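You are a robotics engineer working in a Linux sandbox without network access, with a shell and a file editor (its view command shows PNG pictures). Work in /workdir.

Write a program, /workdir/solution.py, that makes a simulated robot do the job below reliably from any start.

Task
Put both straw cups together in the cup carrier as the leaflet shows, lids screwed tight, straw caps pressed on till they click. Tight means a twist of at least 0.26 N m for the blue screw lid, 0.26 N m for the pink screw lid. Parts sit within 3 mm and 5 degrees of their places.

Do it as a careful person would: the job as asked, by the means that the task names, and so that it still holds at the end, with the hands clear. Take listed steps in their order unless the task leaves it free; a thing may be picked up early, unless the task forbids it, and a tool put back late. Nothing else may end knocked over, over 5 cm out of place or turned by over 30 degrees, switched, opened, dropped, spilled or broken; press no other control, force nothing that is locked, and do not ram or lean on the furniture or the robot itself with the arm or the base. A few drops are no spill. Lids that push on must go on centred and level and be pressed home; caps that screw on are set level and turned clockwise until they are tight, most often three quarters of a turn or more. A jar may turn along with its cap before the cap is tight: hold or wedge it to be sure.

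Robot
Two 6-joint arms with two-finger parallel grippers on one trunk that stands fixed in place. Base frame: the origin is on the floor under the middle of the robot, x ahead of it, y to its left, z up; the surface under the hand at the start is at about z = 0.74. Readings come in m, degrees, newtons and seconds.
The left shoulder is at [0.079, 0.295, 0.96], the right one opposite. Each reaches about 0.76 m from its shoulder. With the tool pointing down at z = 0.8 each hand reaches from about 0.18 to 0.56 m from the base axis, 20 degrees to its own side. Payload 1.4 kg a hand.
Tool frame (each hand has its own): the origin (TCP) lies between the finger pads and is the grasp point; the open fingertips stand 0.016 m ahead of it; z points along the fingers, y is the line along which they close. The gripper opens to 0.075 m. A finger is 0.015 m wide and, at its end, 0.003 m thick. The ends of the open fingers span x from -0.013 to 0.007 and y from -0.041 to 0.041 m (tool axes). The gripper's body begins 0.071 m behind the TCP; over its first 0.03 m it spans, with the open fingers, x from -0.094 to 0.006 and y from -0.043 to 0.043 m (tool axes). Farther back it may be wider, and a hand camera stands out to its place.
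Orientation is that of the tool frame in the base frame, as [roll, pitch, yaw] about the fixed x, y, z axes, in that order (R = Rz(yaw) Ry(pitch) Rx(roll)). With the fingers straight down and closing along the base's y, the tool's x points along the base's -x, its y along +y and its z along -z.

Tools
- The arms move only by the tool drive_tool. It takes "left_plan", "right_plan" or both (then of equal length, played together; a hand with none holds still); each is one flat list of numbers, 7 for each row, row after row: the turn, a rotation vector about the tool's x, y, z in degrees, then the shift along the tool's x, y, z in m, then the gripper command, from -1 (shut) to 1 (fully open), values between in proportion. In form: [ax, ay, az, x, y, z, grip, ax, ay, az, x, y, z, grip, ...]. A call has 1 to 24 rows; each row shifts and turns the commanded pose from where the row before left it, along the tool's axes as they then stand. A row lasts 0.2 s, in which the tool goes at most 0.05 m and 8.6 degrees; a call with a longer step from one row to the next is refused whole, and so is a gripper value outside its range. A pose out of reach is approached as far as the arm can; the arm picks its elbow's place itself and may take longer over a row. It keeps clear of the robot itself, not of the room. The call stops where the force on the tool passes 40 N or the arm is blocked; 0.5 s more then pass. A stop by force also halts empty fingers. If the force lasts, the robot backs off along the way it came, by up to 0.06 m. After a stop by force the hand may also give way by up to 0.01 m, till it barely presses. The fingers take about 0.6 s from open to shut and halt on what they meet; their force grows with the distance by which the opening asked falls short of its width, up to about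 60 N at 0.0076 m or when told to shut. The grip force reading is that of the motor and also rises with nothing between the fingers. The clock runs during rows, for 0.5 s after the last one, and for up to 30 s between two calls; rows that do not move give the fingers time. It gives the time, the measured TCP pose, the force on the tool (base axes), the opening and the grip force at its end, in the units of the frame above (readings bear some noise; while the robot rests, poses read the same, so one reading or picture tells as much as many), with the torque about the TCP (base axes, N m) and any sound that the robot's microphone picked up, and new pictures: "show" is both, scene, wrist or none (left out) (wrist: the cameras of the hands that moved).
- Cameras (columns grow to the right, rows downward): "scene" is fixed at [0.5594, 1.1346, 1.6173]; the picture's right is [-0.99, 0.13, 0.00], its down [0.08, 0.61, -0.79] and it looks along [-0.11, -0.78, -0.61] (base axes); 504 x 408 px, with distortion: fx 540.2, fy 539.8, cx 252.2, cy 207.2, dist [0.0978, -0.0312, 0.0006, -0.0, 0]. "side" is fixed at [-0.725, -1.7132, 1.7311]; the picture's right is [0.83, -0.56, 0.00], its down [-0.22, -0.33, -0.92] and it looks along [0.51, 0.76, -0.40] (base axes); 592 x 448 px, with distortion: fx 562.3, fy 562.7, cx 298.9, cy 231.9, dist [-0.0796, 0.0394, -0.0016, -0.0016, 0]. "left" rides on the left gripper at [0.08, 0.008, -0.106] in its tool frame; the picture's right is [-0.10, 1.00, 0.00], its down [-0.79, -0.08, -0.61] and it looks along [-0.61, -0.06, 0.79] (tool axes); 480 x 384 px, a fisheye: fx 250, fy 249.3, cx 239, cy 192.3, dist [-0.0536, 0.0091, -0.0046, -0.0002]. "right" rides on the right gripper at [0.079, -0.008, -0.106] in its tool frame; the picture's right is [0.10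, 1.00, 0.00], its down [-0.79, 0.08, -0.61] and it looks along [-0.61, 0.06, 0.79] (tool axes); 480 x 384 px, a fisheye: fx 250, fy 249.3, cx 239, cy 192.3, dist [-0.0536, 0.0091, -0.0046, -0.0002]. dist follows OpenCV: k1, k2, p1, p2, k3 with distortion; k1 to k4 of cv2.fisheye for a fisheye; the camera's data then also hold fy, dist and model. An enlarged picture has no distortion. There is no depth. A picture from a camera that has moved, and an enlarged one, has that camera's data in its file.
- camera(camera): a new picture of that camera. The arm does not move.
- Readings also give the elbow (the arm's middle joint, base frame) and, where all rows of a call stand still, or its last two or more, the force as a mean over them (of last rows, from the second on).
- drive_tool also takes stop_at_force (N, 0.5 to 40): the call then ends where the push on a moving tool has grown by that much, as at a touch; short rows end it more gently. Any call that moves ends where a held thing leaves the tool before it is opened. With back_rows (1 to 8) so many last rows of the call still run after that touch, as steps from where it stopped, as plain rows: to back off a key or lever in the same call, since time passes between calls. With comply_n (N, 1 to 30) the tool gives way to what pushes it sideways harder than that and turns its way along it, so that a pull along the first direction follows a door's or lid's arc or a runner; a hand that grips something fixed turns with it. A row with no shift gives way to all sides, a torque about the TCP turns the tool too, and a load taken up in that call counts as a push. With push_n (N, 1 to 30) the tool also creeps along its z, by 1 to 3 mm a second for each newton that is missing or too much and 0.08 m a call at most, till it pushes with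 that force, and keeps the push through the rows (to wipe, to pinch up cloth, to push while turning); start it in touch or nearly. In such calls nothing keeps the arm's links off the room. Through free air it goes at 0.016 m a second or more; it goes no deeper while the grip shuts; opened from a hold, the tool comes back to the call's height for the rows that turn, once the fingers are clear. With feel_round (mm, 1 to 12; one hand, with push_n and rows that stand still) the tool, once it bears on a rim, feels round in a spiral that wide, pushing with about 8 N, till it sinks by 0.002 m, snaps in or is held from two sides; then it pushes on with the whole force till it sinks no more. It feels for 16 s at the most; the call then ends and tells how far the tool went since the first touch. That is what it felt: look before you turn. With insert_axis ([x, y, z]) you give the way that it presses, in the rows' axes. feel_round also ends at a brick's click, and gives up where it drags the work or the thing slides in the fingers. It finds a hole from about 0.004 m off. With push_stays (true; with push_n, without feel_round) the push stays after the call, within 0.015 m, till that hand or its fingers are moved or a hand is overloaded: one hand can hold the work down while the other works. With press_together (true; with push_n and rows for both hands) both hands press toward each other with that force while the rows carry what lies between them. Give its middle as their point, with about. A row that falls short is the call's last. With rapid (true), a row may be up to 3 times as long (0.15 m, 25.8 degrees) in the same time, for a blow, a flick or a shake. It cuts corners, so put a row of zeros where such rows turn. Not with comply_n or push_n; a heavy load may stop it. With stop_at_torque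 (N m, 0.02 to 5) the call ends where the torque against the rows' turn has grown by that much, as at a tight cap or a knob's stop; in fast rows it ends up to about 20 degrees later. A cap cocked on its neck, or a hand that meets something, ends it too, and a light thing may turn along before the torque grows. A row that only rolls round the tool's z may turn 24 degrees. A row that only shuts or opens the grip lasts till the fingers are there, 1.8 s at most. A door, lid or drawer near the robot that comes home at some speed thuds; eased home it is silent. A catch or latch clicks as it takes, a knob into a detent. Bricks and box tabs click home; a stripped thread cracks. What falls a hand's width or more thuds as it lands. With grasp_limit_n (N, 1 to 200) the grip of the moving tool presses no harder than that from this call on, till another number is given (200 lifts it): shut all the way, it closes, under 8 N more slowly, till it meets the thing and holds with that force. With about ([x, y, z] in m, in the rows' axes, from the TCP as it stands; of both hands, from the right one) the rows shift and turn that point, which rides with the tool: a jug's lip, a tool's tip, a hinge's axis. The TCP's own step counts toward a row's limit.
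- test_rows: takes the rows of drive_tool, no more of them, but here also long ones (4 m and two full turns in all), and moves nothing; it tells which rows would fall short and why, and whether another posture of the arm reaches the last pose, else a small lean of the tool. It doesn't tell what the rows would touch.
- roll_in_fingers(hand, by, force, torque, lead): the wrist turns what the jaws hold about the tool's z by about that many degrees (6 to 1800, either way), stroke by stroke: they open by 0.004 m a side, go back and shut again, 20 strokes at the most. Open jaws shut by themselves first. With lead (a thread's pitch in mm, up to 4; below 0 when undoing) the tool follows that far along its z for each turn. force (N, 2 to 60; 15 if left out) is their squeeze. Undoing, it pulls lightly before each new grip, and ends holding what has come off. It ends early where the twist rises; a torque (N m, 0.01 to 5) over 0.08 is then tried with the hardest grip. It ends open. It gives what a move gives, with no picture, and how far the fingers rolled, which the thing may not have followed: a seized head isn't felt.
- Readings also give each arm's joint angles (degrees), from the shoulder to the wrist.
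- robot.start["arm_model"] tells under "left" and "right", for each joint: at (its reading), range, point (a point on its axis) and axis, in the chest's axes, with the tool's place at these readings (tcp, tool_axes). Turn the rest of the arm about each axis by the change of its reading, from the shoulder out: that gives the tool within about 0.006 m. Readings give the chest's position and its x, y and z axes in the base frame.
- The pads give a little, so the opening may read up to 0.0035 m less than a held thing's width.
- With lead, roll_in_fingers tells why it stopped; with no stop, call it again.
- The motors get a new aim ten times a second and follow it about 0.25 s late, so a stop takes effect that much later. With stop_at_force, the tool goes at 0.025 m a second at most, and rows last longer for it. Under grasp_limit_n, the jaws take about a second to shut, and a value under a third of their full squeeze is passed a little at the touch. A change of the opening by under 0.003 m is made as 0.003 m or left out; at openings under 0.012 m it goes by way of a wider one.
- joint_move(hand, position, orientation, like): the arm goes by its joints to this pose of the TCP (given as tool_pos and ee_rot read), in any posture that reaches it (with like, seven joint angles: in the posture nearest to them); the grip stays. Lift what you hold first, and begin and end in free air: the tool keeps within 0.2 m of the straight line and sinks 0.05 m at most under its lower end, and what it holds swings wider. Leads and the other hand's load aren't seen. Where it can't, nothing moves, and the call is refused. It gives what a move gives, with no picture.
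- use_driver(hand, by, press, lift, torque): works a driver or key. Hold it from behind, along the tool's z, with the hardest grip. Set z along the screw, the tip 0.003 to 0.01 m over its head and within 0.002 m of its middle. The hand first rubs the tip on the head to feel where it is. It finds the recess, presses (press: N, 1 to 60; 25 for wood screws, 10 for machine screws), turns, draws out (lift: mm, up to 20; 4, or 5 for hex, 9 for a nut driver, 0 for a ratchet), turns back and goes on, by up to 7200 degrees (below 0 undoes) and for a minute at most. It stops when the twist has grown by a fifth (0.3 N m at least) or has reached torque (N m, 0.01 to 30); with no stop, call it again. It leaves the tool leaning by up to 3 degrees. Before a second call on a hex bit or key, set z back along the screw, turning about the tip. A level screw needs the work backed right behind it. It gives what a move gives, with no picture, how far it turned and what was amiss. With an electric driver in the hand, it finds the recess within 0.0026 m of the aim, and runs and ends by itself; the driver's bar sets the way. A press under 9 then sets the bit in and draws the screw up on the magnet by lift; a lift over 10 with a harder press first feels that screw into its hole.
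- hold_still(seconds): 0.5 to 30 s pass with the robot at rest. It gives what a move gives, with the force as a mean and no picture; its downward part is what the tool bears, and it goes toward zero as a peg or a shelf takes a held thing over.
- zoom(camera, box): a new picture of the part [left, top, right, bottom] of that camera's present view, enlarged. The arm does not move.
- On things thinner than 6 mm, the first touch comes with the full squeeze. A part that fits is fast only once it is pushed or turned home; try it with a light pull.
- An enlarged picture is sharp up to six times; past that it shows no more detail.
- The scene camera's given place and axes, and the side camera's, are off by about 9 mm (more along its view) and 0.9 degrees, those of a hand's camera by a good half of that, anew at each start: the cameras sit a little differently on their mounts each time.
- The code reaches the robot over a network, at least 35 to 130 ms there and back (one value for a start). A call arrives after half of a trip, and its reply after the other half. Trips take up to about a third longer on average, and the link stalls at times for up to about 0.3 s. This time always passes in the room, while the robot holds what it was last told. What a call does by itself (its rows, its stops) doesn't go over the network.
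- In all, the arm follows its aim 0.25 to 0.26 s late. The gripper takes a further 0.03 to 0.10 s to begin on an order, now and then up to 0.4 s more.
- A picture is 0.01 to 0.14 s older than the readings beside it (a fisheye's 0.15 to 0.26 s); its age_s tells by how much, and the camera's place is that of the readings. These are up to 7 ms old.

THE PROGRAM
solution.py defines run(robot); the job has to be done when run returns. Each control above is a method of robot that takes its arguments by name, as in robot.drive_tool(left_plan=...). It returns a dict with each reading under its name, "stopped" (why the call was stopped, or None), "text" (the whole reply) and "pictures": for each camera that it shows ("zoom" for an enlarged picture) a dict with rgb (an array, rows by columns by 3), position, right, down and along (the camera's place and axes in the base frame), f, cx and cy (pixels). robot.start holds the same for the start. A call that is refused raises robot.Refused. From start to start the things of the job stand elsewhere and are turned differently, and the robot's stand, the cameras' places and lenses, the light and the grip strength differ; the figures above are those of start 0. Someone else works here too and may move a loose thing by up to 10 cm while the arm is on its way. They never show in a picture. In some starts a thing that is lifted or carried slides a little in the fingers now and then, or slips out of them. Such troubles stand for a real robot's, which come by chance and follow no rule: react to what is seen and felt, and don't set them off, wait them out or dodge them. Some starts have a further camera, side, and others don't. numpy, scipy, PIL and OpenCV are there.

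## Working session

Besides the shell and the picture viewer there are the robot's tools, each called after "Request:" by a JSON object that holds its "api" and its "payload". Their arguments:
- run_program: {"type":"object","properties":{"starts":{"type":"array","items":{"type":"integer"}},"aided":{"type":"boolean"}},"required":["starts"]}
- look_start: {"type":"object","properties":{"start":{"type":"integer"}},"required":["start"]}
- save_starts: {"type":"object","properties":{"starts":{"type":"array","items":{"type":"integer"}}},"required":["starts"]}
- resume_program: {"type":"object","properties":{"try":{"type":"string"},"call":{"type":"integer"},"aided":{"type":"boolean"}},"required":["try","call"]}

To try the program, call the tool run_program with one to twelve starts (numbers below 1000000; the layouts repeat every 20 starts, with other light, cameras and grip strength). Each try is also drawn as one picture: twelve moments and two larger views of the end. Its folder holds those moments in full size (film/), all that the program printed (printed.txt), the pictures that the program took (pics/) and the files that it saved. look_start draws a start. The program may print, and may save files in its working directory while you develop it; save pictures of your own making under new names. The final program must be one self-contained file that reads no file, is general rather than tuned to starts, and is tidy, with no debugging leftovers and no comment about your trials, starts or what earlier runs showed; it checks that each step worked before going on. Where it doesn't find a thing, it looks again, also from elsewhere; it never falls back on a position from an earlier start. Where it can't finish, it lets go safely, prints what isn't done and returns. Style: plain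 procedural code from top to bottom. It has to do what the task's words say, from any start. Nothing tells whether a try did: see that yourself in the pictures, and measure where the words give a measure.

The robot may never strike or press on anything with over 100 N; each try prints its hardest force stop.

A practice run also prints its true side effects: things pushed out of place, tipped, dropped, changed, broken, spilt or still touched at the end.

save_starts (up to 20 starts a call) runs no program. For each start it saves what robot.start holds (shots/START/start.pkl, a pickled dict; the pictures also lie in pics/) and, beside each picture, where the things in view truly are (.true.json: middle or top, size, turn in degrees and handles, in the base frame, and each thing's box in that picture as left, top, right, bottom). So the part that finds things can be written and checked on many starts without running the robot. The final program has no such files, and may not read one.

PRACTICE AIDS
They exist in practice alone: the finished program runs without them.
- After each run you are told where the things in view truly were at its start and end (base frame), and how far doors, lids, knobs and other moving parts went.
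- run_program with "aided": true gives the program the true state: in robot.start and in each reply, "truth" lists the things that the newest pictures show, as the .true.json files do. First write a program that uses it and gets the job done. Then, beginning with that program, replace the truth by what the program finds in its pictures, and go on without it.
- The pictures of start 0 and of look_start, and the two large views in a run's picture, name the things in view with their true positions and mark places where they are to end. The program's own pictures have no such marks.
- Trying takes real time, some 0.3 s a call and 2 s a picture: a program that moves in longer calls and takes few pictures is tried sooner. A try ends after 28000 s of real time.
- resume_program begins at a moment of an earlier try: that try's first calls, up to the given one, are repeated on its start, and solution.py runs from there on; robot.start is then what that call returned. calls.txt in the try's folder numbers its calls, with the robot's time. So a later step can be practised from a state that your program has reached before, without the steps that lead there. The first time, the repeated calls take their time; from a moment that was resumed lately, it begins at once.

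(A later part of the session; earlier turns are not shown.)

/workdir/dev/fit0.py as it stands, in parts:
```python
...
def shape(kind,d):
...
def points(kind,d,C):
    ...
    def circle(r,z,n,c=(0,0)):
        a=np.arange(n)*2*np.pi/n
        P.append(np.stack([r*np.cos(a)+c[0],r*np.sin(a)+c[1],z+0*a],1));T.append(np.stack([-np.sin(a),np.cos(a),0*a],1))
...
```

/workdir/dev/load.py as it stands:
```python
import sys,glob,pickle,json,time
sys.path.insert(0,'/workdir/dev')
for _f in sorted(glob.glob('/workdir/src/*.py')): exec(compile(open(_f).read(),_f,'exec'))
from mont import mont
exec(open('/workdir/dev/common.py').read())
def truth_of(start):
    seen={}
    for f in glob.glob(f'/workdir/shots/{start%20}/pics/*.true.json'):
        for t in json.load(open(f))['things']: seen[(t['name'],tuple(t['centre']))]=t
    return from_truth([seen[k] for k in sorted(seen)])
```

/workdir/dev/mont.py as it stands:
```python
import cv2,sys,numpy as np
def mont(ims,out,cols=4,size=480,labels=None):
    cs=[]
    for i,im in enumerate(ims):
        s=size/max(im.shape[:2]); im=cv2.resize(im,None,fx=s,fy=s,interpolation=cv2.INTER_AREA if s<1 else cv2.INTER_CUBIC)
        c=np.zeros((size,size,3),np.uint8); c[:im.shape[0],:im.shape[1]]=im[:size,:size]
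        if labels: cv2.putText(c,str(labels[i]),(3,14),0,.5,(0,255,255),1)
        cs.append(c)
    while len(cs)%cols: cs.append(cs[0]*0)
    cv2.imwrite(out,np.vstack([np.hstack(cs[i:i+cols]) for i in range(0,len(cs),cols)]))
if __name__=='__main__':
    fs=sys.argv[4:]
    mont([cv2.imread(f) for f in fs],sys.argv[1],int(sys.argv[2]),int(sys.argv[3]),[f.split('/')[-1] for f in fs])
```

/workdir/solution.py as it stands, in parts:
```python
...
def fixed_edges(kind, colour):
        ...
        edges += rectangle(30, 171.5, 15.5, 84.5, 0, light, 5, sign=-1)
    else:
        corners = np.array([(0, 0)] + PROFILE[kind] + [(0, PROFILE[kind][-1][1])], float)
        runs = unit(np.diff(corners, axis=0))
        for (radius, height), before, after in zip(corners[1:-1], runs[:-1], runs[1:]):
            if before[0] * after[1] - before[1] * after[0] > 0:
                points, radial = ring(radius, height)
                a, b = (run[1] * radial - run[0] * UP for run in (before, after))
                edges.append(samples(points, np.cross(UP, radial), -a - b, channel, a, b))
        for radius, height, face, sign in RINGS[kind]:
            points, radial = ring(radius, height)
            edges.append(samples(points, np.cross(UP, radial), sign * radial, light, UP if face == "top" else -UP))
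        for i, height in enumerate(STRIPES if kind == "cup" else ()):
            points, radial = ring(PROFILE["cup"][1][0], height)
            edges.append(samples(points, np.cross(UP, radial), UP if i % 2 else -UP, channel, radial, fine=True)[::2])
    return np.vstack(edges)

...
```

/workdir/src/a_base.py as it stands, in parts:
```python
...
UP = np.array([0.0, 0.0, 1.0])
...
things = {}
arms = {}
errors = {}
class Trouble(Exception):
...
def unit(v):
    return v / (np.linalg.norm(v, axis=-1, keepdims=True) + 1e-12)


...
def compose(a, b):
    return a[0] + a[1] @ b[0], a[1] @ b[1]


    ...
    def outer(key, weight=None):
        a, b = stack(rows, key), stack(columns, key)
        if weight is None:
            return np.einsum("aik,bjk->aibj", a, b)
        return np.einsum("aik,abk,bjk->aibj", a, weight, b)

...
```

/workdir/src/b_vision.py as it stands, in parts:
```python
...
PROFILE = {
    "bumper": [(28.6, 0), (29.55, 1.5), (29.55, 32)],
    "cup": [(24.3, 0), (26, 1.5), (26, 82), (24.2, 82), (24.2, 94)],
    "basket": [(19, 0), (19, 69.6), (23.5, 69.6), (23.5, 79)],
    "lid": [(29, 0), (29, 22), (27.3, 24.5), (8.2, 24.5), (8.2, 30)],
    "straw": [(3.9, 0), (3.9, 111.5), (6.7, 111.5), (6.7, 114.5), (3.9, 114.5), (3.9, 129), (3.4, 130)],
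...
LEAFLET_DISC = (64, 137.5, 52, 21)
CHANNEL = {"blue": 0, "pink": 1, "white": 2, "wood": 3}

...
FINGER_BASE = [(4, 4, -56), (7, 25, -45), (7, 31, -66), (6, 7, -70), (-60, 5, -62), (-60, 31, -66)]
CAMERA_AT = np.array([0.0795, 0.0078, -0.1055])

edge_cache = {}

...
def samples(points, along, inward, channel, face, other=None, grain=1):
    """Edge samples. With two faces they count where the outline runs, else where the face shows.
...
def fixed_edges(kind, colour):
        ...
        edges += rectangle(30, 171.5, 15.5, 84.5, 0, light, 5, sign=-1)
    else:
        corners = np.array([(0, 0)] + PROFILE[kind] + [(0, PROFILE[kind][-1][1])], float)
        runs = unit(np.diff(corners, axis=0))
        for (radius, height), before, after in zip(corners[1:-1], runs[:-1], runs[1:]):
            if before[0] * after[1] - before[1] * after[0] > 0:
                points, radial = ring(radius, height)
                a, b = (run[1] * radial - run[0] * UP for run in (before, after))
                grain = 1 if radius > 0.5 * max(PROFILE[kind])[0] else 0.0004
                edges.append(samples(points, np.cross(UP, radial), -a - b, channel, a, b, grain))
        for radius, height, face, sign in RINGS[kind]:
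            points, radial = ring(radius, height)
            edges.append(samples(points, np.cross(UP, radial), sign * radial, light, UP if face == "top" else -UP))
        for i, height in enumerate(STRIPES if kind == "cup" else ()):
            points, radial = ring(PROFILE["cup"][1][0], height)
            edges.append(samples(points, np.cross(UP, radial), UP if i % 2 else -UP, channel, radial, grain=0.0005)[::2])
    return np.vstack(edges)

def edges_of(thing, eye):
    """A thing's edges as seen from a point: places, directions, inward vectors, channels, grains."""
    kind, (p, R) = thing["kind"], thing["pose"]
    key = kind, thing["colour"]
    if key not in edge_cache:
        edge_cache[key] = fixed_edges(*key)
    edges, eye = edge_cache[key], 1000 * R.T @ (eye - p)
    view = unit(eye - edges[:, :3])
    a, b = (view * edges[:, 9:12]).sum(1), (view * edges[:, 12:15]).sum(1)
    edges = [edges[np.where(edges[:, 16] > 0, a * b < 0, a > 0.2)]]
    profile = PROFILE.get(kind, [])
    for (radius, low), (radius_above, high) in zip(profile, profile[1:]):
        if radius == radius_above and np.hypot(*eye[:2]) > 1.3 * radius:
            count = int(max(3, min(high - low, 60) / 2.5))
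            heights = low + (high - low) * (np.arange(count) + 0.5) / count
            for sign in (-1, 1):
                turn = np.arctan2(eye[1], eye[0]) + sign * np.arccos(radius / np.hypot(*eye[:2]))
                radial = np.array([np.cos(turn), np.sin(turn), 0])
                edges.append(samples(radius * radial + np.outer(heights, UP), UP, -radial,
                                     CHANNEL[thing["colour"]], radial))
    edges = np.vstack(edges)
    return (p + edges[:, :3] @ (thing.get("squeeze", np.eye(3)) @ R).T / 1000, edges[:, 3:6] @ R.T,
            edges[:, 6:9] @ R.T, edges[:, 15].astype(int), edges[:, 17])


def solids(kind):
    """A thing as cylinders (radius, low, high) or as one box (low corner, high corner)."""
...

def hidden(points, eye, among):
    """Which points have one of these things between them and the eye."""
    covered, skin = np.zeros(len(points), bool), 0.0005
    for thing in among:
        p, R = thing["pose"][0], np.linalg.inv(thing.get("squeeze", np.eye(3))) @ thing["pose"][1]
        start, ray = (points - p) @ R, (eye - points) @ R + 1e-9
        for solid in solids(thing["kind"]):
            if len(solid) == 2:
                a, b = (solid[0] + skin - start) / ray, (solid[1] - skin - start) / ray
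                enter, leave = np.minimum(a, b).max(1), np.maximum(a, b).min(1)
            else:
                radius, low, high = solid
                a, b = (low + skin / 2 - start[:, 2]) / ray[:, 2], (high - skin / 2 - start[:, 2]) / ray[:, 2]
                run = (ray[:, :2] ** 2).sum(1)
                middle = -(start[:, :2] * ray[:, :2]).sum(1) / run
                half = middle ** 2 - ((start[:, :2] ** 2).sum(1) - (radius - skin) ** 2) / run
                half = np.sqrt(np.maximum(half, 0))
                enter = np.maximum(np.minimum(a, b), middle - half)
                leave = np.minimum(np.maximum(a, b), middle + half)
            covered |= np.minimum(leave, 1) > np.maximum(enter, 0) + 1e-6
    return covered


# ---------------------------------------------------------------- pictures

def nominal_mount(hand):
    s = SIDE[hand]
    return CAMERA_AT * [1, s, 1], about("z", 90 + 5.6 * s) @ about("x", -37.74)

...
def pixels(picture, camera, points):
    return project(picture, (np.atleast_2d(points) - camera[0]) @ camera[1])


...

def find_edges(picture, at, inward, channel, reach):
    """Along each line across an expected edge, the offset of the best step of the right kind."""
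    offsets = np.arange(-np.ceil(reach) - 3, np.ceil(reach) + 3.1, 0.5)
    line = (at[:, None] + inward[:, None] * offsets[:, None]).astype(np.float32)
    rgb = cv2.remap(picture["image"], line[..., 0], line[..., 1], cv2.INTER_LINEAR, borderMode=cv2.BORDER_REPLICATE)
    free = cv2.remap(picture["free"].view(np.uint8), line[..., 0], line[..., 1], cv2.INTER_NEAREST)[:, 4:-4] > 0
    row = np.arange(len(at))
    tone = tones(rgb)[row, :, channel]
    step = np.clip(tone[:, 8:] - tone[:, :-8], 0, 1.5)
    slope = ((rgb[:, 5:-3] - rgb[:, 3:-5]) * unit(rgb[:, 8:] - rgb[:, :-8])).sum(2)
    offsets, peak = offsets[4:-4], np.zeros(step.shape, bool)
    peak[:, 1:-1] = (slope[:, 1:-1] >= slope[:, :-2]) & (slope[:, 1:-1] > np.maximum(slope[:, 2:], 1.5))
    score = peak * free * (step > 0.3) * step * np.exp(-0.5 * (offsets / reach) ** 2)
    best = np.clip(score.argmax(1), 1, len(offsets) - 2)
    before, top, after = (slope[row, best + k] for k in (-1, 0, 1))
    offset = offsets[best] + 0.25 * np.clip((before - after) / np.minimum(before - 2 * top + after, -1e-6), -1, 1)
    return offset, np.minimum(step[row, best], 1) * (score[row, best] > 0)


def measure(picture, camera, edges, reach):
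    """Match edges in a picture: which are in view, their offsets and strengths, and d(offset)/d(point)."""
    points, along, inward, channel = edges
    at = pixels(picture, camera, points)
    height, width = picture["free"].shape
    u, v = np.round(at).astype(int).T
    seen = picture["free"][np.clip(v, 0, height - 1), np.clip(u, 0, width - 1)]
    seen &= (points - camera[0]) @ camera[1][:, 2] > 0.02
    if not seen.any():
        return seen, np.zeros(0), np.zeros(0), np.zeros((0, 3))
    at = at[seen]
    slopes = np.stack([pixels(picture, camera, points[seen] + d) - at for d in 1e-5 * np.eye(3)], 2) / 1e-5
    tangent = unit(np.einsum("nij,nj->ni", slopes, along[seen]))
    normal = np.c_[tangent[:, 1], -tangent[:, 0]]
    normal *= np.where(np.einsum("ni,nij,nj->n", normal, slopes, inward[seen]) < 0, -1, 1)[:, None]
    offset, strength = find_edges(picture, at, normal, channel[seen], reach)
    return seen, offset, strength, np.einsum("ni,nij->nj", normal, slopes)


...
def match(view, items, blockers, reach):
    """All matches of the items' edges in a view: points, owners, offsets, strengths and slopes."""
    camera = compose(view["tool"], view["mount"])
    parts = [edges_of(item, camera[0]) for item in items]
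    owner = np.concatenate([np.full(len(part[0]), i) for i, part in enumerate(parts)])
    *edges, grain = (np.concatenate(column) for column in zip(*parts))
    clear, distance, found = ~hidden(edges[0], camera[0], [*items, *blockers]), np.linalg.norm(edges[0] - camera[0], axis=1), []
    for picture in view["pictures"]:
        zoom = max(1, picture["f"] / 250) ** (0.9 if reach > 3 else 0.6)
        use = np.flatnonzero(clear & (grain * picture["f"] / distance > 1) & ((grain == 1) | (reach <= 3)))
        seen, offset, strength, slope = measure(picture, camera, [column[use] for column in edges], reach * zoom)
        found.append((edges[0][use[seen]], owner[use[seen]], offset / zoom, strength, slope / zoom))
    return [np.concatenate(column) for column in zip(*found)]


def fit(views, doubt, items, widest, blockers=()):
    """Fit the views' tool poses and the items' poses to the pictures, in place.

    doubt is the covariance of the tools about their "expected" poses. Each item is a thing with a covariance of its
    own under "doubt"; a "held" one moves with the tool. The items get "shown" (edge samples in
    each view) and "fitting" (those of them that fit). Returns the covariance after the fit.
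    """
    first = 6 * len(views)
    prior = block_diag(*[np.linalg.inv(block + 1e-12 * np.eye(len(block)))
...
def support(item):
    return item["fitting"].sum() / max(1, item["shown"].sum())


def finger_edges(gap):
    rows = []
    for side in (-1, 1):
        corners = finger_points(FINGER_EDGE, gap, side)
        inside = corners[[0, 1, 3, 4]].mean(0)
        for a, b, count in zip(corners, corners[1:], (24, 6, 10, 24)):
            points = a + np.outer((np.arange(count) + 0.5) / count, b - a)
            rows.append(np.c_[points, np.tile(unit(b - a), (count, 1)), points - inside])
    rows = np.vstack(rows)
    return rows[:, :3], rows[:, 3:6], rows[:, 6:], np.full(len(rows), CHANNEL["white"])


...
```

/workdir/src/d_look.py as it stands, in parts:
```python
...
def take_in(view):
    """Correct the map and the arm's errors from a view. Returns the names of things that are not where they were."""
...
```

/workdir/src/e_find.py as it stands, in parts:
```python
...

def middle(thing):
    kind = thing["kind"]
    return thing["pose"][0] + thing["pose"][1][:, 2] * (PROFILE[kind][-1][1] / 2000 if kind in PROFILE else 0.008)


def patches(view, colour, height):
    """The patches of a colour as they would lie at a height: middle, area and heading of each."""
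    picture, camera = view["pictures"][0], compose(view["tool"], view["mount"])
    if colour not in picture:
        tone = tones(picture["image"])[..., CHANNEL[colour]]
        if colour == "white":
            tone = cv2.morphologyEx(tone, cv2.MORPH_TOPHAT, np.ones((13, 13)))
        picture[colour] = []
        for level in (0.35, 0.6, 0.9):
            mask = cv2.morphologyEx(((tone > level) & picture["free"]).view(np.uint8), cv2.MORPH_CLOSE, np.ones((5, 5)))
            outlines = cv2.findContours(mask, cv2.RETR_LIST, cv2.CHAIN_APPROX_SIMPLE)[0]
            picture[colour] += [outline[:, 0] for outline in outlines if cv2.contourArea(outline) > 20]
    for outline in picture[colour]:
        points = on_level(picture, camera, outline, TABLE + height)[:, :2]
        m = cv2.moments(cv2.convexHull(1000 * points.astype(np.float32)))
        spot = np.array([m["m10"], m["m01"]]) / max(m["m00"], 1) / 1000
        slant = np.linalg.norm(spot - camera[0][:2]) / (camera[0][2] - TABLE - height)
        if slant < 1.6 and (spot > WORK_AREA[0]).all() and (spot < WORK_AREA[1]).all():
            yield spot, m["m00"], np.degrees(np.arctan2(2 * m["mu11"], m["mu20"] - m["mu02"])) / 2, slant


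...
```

```bash
cd /workdir && grep -nE "align|entering|down|look|truth" runs/012_start5/printed.txt | cut -c1-210 | sed -n 8,60p; ls runs/012_start5 | grep look
```

```text
16:[205 254s]      truth ink straw [0.569, -0.237] z0.745 yaw 13 t0 | straw cap [0.717, -0.339] z0.74 yaw 11 t89 | screw lid [0.453, -0.193] z0.831 yaw -3 t0 | raw stand [0.562, -0.208] z0.74 yaw -77 t0
17:[207 254s]   look r innov [-0.   0.  -0.2  0.4 -1.7 -0.7] carrier:257/0.9 bbumper:145/0.9 bk1:158/0.6 bstraw:87/0.9 pbumper:99/0.6 pcup:100/0.5 pstraw:120/0.5 blid:126/0.7 bcap:42/0.9 plid:242/0.5 pcap:42/0.
18:[207 254s] align pink straw [-0.54 -1.58 14.21] 0.9 in hand [ 46.36   0.1  127.82]
19:[212 258s]   look r innov [ 0.1 -0.1  0.1 -0.2  0.6  0.7] carrier:239/0.9 bbumper:145/0.8 bk1:158/0.5 bstraw:90/0.9 pbumper:97/0.5 pcup:97/0.5 pstraw:125/0.4 blid:126/0.8 bcap:42/0.9 plid:216/0.6 pcap:42/0.6
20:[212 258s] align pink straw [-0.92  0.53 -0.21] 0.6 in hand [ 47.44   0.02 127.43]
21:[217 261s]   look r innov [ 0.1  0.1  0.1 -0.1  0.4 -0.7] carrier:231/0.9 bbumper:146/0.8 bk1:158/0.6 bstraw:90/0.9 pbumper:99/0.6 pcup:105/0.5 pstraw:122/0.4 blid:126/0.7 bcap:42/0.9 plid:216/0.6 pcap:42/0.
22:[217 261s] align pink straw [-0.38  1.39 -0.43] 0.3 in hand [ 47.9    0.02 127.25]
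23:[222 265s]   look r innov [-0.  -0.1 -0.1 -0.1 -0.3  0.7] carrier:230/0.9 bbumper:146/0.8 bk1:158/0.6 bstraw:92/0.9 pbumper:88/0.5 pcup:98/0.4 pstraw:125/0.4 blid:127/0.8 bcap:42/1.0 plid:214/0.6 pcap:42/0.7
24:[222 265s] align pink straw [-1.51 -0.54 -0.69] 0.3 in hand [ 48.2   -0.06 127.02]
25:[227 269s]   look r innov [-0.   0.1  0.  -0.  -0.  -0.5] carrier:220/0.9 bbumper:146/0.8 bk1:158/0.6 bstraw:91/0.9 pbumper:95/0.5 pcup:106/0.4 pstraw:120/0.4 blid:126/0.8 bcap:42/1.0 plid:216/0.6 pcap:42/0.
26:[227 269s] align pink straw [2.85 1.46 1.07] 0.7 in hand [ 47.52   0.01 127.29]
27:[231 274s] entering pink straw [ 2.05  0.88 85.13] [3.9 2.1 4.9]
28:[232 275s] entering pink straw [11.64  3.61 84.11] [2.2 1.7 6.3]
29:[234 275s]   look r innov [-0.1 -0.2 -0.  -0.3 -0.1  0.9] carrier:205/0.9 bbumper:146/0.9 bk1:158/0.5 bstraw:87/0.9 pbumper:73/0.6 pcup:100/0.4 pstraw:106/0.6 blid:126/0.8 bcap:42/0.9 plid:228/0.6 pcap:42/0.
30:[238 279s]   look r innov [ 0.1  0.1 -0.   0.   0.2 -0.5] carrier:210/0.9 bbumper:146/0.9 bk1:158/0.6 bstraw:86/0.9 pbumper:79/0.6 pcup:100/0.4 pstraw:119/0.5 blid:126/0.8 bcap:42/1.0 plid:230/0.6 pcap:42/0.
31:[238 279s] align pink straw [ 8.94  3.2  -0.16] 0.2 in hand [ 51.81  -0.08 125.21]
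32:[243 283s]   look r innov [-0.1  0.1 -0.1 -0.1 -0.7 -0.4] carrier:219/0.9 bbumper:145/0.9 bk1:158/0.6 bstraw:88/0.9 pbumper:91/0.5 pcup:105/0.4 pstraw:123/0.4 blid:127/0.8 bcap:42/1.0 plid:208/0.5 pcap:42/0.
33:[243 283s] align pink straw [ 0.53 -1.24 -0.36] 0.2 in hand [ 51.86   0.05 125.24]
34:[247 285s]   look r innov [ 0.1  0.   0.  -0.1 -0.   0.2] carrier:216/0.9 bbumper:145/0.9 bk1:158/0.5 bstraw:90/0.9 pbumper:88/0.5 pcup:107/0.4 pstraw:125/0.4 blid:127/0.8 bcap:42/1.0 plid:212/0.5 pcap:42/0.
35:[247 285s] align pink straw [-0.8  -0.26  0.1 ] 0.3 in hand [ 52.83   0.09 124.83]
36:[249 285s]   look r innov [ 0. -0.  0. -0. -0.  0.] carrier:216/0.9 bbumper:145/0.9 bk1:158/0.5 bstraw:90/0.9 pbumper:91/0.5 pcup:105/0.4 pstraw:125/0.4 blid:127/0.8 bcap:42/1.0 plid:212/0.6 pcap:42/0.6 stan
37:[249 285s] align pink straw [-1.52 -0.49  0.12] 0.6 in hand [ 53.57   0.08 124.5 ]
38:[251 285s]   look r innov [ 0. -0. -0. -0. -0. -0.] carrier:216/0.9 bbumper:145/0.9 bk1:158/0.5 bstraw:90/0.9 pbumper:91/0.5 pcup:105/0.4 pstraw:125/0.4 blid:127/0.8 bcap:42/1.0 plid:212/0.6 pcap:42/0.6 stan
39:[251 285s] align pink straw [-1.92 -0.64  0.06] 0.9 in hand [ 54.     0.06 124.31]
40:[252 288s] entering pink straw [-0.44  0.49 80.13] [3.6 0.8 2.1]
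41:[253 291s] down pink straw [ 0.51 -0.55  0.74] [-0.4 -0.2  2.9]
42:[254 291s]   look r innov [-0.   0.  -0.  -0.4  0.5  0.1] carrier:241/1.0 bbumper:146/0.9 bk1:160/0.4 bstraw:26/1.0 pbumper:63/0.5 pcup:75/0.4 pstraw:35/0.6 blid:127/0.7 bcap:39/0.9 plid:112/0.7 pcap:40/0.7 
43:[254 291s]      truth ink straw [0.455, -0.193] z0.777 yaw 30 t1 | straw cap [0.717, -0.339] z0.74 yaw 11 t89 | screw lid [0.454, -0.193] z0.831 yaw -3 t0 | raw stand [0.562, -0.208] z0.74 yaw -77 t0
46:[256 293s]      truth ink straw [0.455, -0.193] z0.777 yaw 30 t1 | straw cap [0.717, -0.339] z0.74 yaw 11 t89 | screw lid [0.454, -0.193] z0.83 yaw -3 t0 | raw stand [0.562, -0.208] z0.74 yaw -77 t0
48:[258 295s]      truth ink straw [0.454, -0.193] z0.777 yaw 30 t1 | straw cap [0.717, -0.339] z0.74 yaw 11 t89 | screw lid [0.454, -0.193] z0.83 yaw -3 t0 | raw stand [0.562, -0.208] z0.74 yaw -77 t0
49:[263 300s]   look r innov [-0.1  0.1 -0.1 -0.2 -1.  -0.8] carrier:236/1.0 bbumper:146/0.9 bk1:158/0.4 bstraw:99/0.8 pbumper:64/0.7 pcup:70/0.3 pstraw:126/0.4 blid:127/0.8 bcap:82/0.9 plid:203/0.6 pcap:41/0.7
50:[263 300s]      truth ink straw [0.454, -0.194] z0.777 yaw 30 t0 | straw cap [0.717, -0.339] z0.74 yaw 11 t89 | screw lid [0.454, -0.193] z0.831 yaw -3 t0 | raw stand [0.562, -0.208] z0.74 yaw -77 t0
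53:[266 304s]   look r innov [ 0.3  0.5 -0.2 -2.2  2.2 -2.7] pcap:74/0.9 
54:[268 306s]   look r innov [ 0.   0.1 -0.1 -0.9  0.3  0.2] pcap:42/0.9 
57:[274 320s]      truth ink straw [0.454, -0.194] z0.777 yaw 30 t0 | straw cap [0.717, -0.339] z0.74 yaw 11 t89 | screw lid [0.454, -0.193] z0.831 yaw -3 t0
58:[276 320s]   look r innov [-0.3 -0.3  0.2  0.3  0.5  0. ] carrier:227/0.9 bbumper:145/0.8 bcup:229/0.6 bk1:26/0.4 bstraw:79/0.9 blid:26/1.0 bcap:42/1.0 plid:68/0.6 pcap:34/0.4 stand:44/1.0 
59:[276 320s] align pink cap [ 1.83 -1.66 11.81] 1.5 in hand [-4.2   0.26 15.02]
60:[281 324s]   look r innov [-0.   0.1 -0.2  0.6 -1.2 -0.7] carrier:232/0.9 bbumper:146/0.8 bcup:229/0.6 bstraw:79/0.9 blid:20/1.0 bcap:42/1.0 plid:79/0.6 pcap:35/0.3 stand:45/1.0 
61:[281 324s] align pink cap [ 1.48 -0.58 -0.81] 0.1 in hand [-4.19  0.23 14.96]
62:[286 328s]   look r innov [-0.1 -0.2 -0.   0.4 -0.2  0.4] carrier:241/0.9 bbumper:146/0.7 bcup:229/0.7 bstraw:79/0.8 blid:21/1.0 bcap:42/1.0 plid:75/0.6 pcap:34/0.4 stand:46/1.0 
63:[286 328s] align pink cap [ 1.12 -0.26 -0.46] 0.1 in hand [-4.17  0.25 14.89]
64:[291 331s]   look r innov [ 0.   0.1  0.1 -0.2  0.2 -0.3] carrier:245/0.9 bbumper:146/0.7 bcup:229/0.6 bk1:21/0.4 bstraw:79/0.9 blid:22/1.0 bcap:42/1.0 plid:79/0.6 pcap:35/0.4 stand:45/1.0 
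65:[291 331s] align pink cap [ 0.63 -0.27  0.31] 0.1 in hand [-4.2   0.36 14.79]
66:[292 333s] entering pink cap [-0.05  0.48  6.28] [-1.9  0.5  1.4]
67:[293 334s] down pink cap [ 0.72  0.07 -0.16] [-0.7  0.3  1.7]
68:[294 334s]   look r innov [ 0.  -0.  -0.1  0.1  0.1  0.6] carrier:203/1.0 bbumper:146/0.8 bcup:233/0.6 bstraw:79/0.9 bcap:42/0.9 plid:58/0.7 stand:47/1.0 
69:[294 334s]      truth ink straw [0.454, -0.193] z0.777 yaw 30 t0 | straw cap [0.454, -0.193] z0.892 yaw -90 t2 | screw lid [0.454, -0.193] z0.831 yaw -3 t0
72:[300 341s]   look r innov [-0.  -0.1 -0.2  0.2 -0.3 -0.6] carrier:304/1.0 bbumper:146/0.8 bcup:229/0.6 bk1:34/0.4 bstraw:79/0.8 blid:37/1.0 bcap:42/0.9 plid:185/0.4 stand:38/0.9 MISSING ['pink straw', 'pink 
73:[300 341s]      truth ink straw [0.454, -0.193] z0.777 yaw 30 t0 | straw cap [0.454, -0.193] z0.892 yaw -91 t0 | screw lid [0.454, -0.193] z0.831 yaw -3 t0
75:[303 345s]   look r innov [ 0.1  0.1  0.2  0.2 -2.1  0.1] carrier:315/0.9 bstraw:92/0.9 pbumper:94/0.6 pcup:38/0.4 bcap:42/0.9 plid:224/0.6 pcap:76/0.3 stand:47/0.7 MISSING ['pink straw']
76:[305 347s]   look r innov [ 0.   0.   0.3  0.   1.3 -0.3] carrier:209/1.0 bstraw:82/0.9 pbumper:52/0.5 pcup:41/0.4 bcap:42/0.8 plid:110/0.7 pcap:38/0.6 stand:26/1.0 
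79:[309 353s]      truth ink straw [0.454, -0.193] z0.777 yaw 30 t0 | straw cap [0.454, -0.193] z0.892 yaw -92 t0 | screw lid [0.454, -0.193] z0.831 yaw -3 t0
81:[311 355s]      truth ink straw [0.454, -0.193] z0.776 yaw 30 t0 | straw cap [0.454, -0.193] z0.892 yaw -92 t0 | screw lid [0.454, -0.193] z0.83 yaw -3 t0
look_185.jpg
look_196.jpg
look_199.jpg
look_201.jpg
look_207.jpg
look_212.jpg
look_217.jpg
look_222.jpg
look_227.jpg
look_234.jpg
look_238.jpg
look_243.jpg
look_247.jpg
look_249.jpg
look_251.jpg
look_254.jpg
look_263.jpg
look_266.jpg
look_268.jpg
look_276.jpg
look_281.jpg
look_286.jpg
look_291.jpg
look_294.jpg
look_300.jpg
look_303.jpg
look_305.jpg
look_324.jpg
```

```bash
cd /workdir && python3 - <<'EOF'
import cv2,pickle,numpy as np
ims=[]
for n in (207,222,251,286):
    st,v,tr=pickle.load(open(f'runs/012_start5/view_{n}.pkl','rb'))
    a=v['raw'][0]['rgb'][:,:,::-1]; b=v['raw'][1]['rgb'][:,:,::-1]
    ims.append(np.vstack([cv2.resize(a[30:270,120:360],(380,380),interpolation=cv2.INTER_CUBIC)[::-1,::-1],cv2.resize(b,(380,380),interpolation=cv2.INTER_AREA)[::-1,::-1]]))
cv2.imwrite('v/s.jpg',np.hstack(ims))
EOF
```

```text
(no output)
```

View /workdir/v/s.jpg

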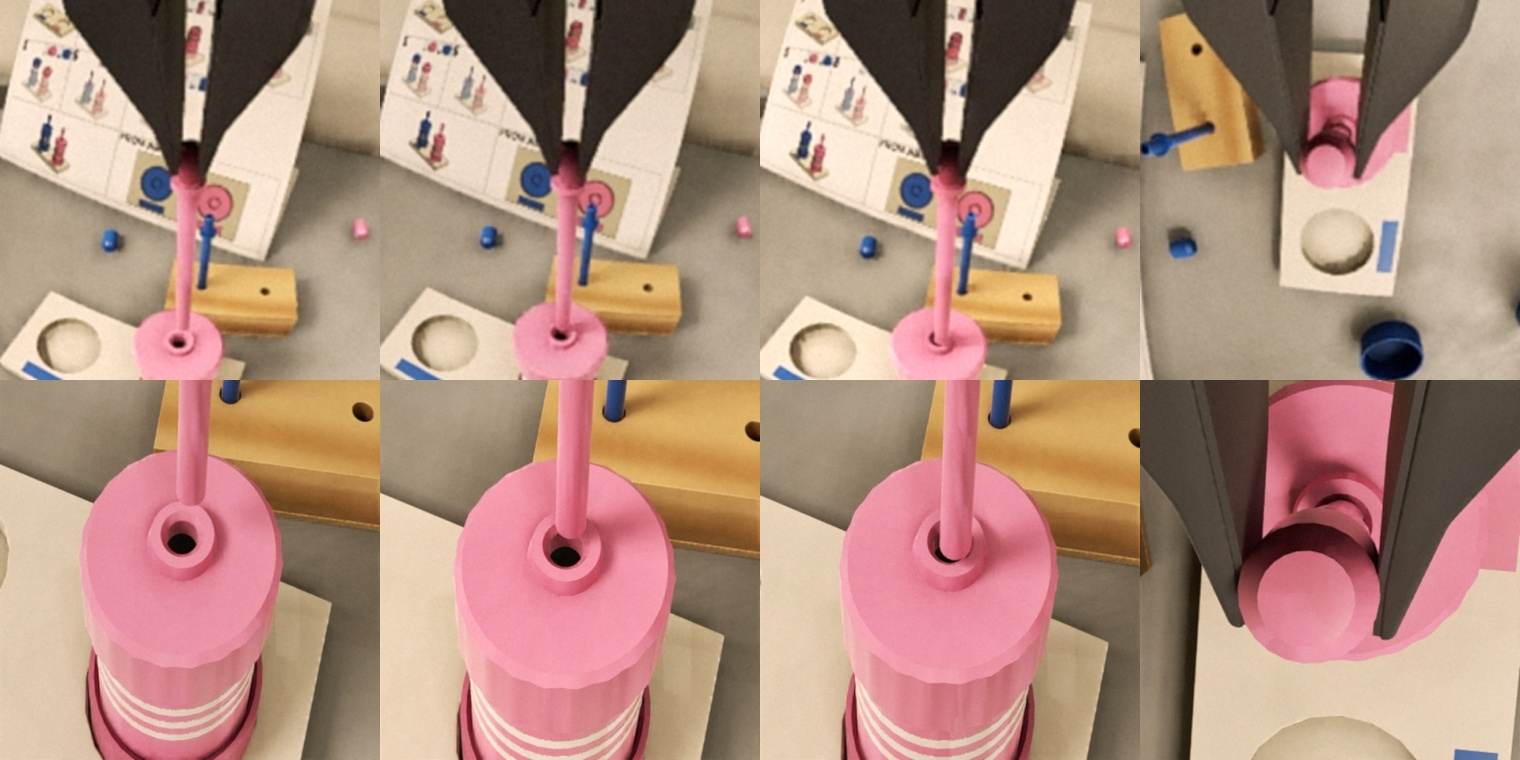

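```bash
cd /workdir && python3 - <<'EOF'
p='/workdir/src/b_vision.py'; s=open(p).read()
old=s[s.index('def hidden('):s.index('# ---------------------------------------------------------------- pictures')]
new='''def hidden(points, eye, among):
    """Which points have one of these things between them and the eye."""
    covered, sights, skin = np.zeros(len(points), bool), unit(points - eye), 0.0005
    for thing in among:
        toward = middle(thing) - eye
        near = np.flatnonzero(sights @ toward > np.sqrt(max(0, toward @ toward - EXTENT[thing["kind"]] ** 2)))
        if not len(near):
            continue
        p, R = thing["pose"]
        R = np.linalg.solve(thing["squeeze"], R) if "squeeze" in thing else R
        start, ray = (points[near] - p) @ R, (eye - points[near]) @ R + 1e-9
        for solid in solids(thing["kind"]):
            if len(solid) == 2:
                a, b = (solid[0] + skin - start) / ray, (solid[1] - skin - start) / ray
                enter, leave = np.minimum(a, b).max(1), np.maximum(a, b).min(1)
            else:
                radius, low, high = solid
                a, b = (low + skin / 2 - start[:, 2]) / ray[:, 2], (high - skin / 2 - start[:, 2]) / ray[:, 2]
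                run = (ray[:, :2] ** 2).sum(1)
                closest = -(start[:, :2] * ray[:, :2]).sum(1) / run
                half = np.sqrt(np.maximum(closest ** 2 - ((start[:, :2] ** 2).sum(1) - (radius - skin) ** 2) / run, 0))
                enter = np.maximum(np.minimum(a, b), closest - half)
                leave = np.minimum(np.maximum(a, b), closest + half)
            covered[near] |= np.minimum(leave, 1) > np.maximum(enter, 0) + 1e-6
    return covered


'''
s=s.replace(old,'''def middle(thing):
    kind = thing["kind"]
    return thing["pose"][0] + thing["pose"][1][:, 2] * (PROFILE[kind][-1][1] / 2000 if kind in PROFILE else 0.008)


'''+new)
s=s.replace('''CHANNEL = {"blue"''','''EXTENT = {"bumper": 0.034, "cup": 0.054, "basket": 0.046, "lid": 0.033, "straw": 0.066, "cap": 0.016,
          "carrier": 0.113, "stand": 0.075, "leaflet": 0.37}
CHANNEL = {"blue"''')
s=s.replace('''def find_edges(picture, at, inward, channel, reach):
    """Along each line across an expected edge, the offset of the best step of the right kind."""''','''def find_edges(picture, at, inward, channel, faint, reach):
    """Along each line across an expected edge, the offset of the best step of the right kind.

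    At a faint edge, which has its own colour behind it, any step in the shading will do.
    """''')
s=s.replace('''    step = np.clip(tone[:, 8:] - tone[:, :-8], 0, 1.5)
    slope = ((rgb[:, 5:-3] - rgb[:, 3:-5]) * unit(rgb[:, 8:] - rgb[:, :-8])).sum(2)
''','''    change = rgb[:, 8:] - rgb[:, :-8]
    shading = np.linalg.norm(change, axis=2) / (np.linalg.norm(rgb[:, 4:-4], axis=2) + 40) / 0.07
    step = np.clip(tone[:, 8:] - tone[:, :-8], np.minimum(shading, 0.8) * faint[:, None], 1.5)
    slope = ((rgb[:, 5:-3] - rgb[:, 3:-5]) * unit(change)).sum(2)
''')
s=s.replace("    points, along, inward, channel = edges\n","    points, along, inward, channel, faint = edges\n").replace("channel[seen], reach)","channel[seen], faint[seen], reach)")
s=s.replace('''np.full(len(rows), CHANNEL["white"])''','''np.full(len(rows), CHANNEL["white"]), np.zeros(len(rows), bool)''')
old=s[s.index('    *edges, grain = ('):s.index('def fit(')]
new='''    points, along, inward, channel, grain = (np.concatenate(column) for column in zip(*parts))
    among, faint, found = [*items, *blockers], np.zeros(len(points), bool), []
    clear = ~hidden(points, camera[0], among) & ((grain == 1) | (reach <= 3))
    for colour in {item["colour"] for item in items}:
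        own = np.flatnonzero(clear & (grain == 1) & (channel == CHANNEL[colour]) & ((inward * along).sum(1) < 9))
        beyond = camera[0] + 3 * (points[own] - 0.0005 * unit(inward[own]) - camera[0])
        faint[own] = hidden(beyond, camera[0], [thing for thing in among if thing["colour"] == colour])
    grain = np.where(faint, FAINT_GRAIN, grain) / np.linalg.norm(points - camera[0], axis=1)
    for picture in view["pictures"]:
        zoom = max(1, picture["f"] / 250) ** (0.9 if reach > 3 else 0.6)
        use = np.flatnonzero(clear & (grain * picture["f"] > 1))
        seen, offset, strength, slope = measure(picture, camera, [a[use] for a in (points, along, inward, channel, faint)], reach * zoom)
        found.append((points[use[seen]], owner[use[seen]], offset / zoom, strength, slope / zoom))
    return [np.concatenate(column) for column in zip(*found)]


'''
s=s.replace(old,new)
# outlines only are subject to the faint rule
s=s.replace('''        own = np.flatnonzero(clear & (grain == 1) & (channel == CHANNEL[colour]) & ((inward * along).sum(1) < 9))''','''        own = np.flatnonzero(clear & outline & (channel == CHANNEL[colour]))''')
s=s.replace("points, along, inward, channel, grain = (","points, along, inward, channel, outline, grain = (")
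s=s.replace("edges[:, 15].astype(int), edges[:, 17])","edges[:, 15].astype(int), edges[:, 16] > 0, edges[:, 17])").replace("inward vectors, channels, grains","inward vectors, channels, outline flags, grains")
s=s.replace('''                edges.append(samples(radius * radial + np.outer(heights, UP), UP, -radial,
                                     CHANNEL[thing["colour"]], radial))''','''                edges.append(samples(radius * radial + np.outer(heights, UP), UP, -radial,
                                     CHANNEL[thing["colour"]], radial, radial))''')
s=s.replace('''                grain = 1 if radius > 0.5 * max(PROFILE[kind])[0] else 0.0004
                edges.append(samples(points, np.cross(UP, radial), -a - b, channel, a, b, grain))''','''                edges.append(samples(points, np.cross(UP, radial), -a - b, channel, a, b))''')
s=s.replace("edge_cache = {}","FAINT_GRAIN = 0.0004\n\nedge_cache = {}").replace("-0.1055])\n\nFAINT","-0.1055])\nFAINT")
open(p,'w').write(s)
p='/workdir/src/e_find.py'; s=open(p).read()
old=s[s.index('def middle('):s.index('def patches(')]
open(p,'w').write(s.replace(old,''))
EOF
cat > dev/t29.py <<'EOF'
exec(open('/workdir/dev/load.py').read())
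def trace(*a): pass
def load_view(path):
    st,v,tr=pickle.load(open(path,'rb')); st=pickle.loads(st); things.clear(); things.update(st['things']); arms.update(st['arms']); errors.clear(); errors.update(st['errors'])
    return v,tr
def marked(v,k,items,size=480,crop=None):
    pic=v['pictures'][k]; cam=compose(v['tool'],v['mount'])
    P,own,off,st,sl=match(dict(v,pictures=[pic]),items,[],2)
    h,w=pic['rgb'].shape[:2]; c,r=crop or (np.array([w,h])/2,max(h,w)/2); sc=size/2/r
    M=np.array([[sc,0,size/2-c[0]*sc],[0,sc,size/2-c[1]*sc]]); im=cv2.warpAffine(pic['rgb'][:,:,::-1].copy(),M,(size,size),flags=cv2.INTER_CUBIC)
    for u,o,g in zip(pixels(pic,cam,P),off,st): cv2.circle(im,tuple(np.round((M@[*u,1])*16).astype(int)),18,(0,255,0) if g>0 and abs(o)<1 else (255,0,0),-1,cv2.LINE_AA,4)
    return im[::-1,::-1].copy()
if __name__=='__main__':
    tiles=[]
    for n in sys.argv[2:]:
        v,tr=load_view(f'{sys.argv[1]}/view_{int(n):03d}.pkl'); t0=time.time(); m=take_in(v)
        print(n,f'{time.time()-t0:.2f}s',' '.join(f"{i['name']}:{i['shown'][0]}/{support(i):.1f}" for i in v['items'] if i['shown'][0]>=20),m)
        tiles.append(marked(v,len(v['pictures'])-1,v['items'],400))
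    mont(tiles,'/workdir/v/s.jpg',4,400)
EOF
python3 dev/t29.py runs/012_start5 207 222 251 263 276 286 300 303
```

```text
207 0.17s carrier:256/0.9 blue bumper:145/0.9 basket 1:145/0.6 blue straw:80/1.0 pink bumper:87/0.6 pink cup:74/0.5 pink straw:90/0.9 blue lid:106/0.9 blue cap:33/1.0 pink lid:207/0.6 pink cap:34/0.6 stand:102/0.6 []
222 0.15s carrier:230/0.9 blue bumper:146/0.8 basket 1:144/0.6 blue straw:85/0.9 pink bumper:86/0.5 pink cup:46/0.6 pink straw:93/0.7 blue lid:106/0.9 blue cap:34/1.0 pink lid:180/0.7 pink cap:34/0.6 stand:95/0.6 []
251 0.16s carrier:216/0.9 blue bumper:145/0.9 basket 1:144/0.6 blue straw:83/1.0 pink bumper:91/0.5 pink cup:48/1.0 pink straw:93/0.9 blue lid:106/1.0 blue cap:35/1.0 pink lid:178/0.7 pink cap:35/0.5 stand:96/0.7 []
263 0.17s carrier:236/1.0 blue bumper:146/0.9 basket 1:144/0.5 blue straw:96/0.9 pink bumper:63/0.7 pink straw:106/0.7 blue lid:106/0.9 blue cap:70/0.9 pink lid:171/0.7 pink cap:35/0.7 stand:112/0.7 []
276 0.14s carrier:227/0.9 blue bumper:145/0.8 blue cup:159/0.8 basket 1:26/0.4 blue straw:71/0.9 blue lid:26/1.0 blue cap:36/1.0 pink lid:65/0.7 pink cap:29/0.9 stand:62/0.9 []
286 0.14s carrier:241/0.9 blue bumper:146/0.7 blue cup:159/0.8 blue straw:71/0.9 blue lid:21/1.0 blue cap:36/1.0 pink lid:75/0.7 pink cap:25/0.9 stand:67/1.0 []
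300 0.15s carrier:305/1.0 blue bumper:146/0.8 blue cup:159/0.8 basket 1:34/0.5 blue straw:69/1.0 pink straw:20/0.8 blue lid:37/1.0 blue cap:37/0.9 pink lid:104/0.8 pink cap:42/0.5 stand:39/0.9 []
303 0.15s carrier:317/1.0 blue straw:84/1.0 pink bumper:102/0.6 blue cap:35/0.9 pink lid:182/0.7 pink cap:53/0.7 stand:152/0.9 []
```

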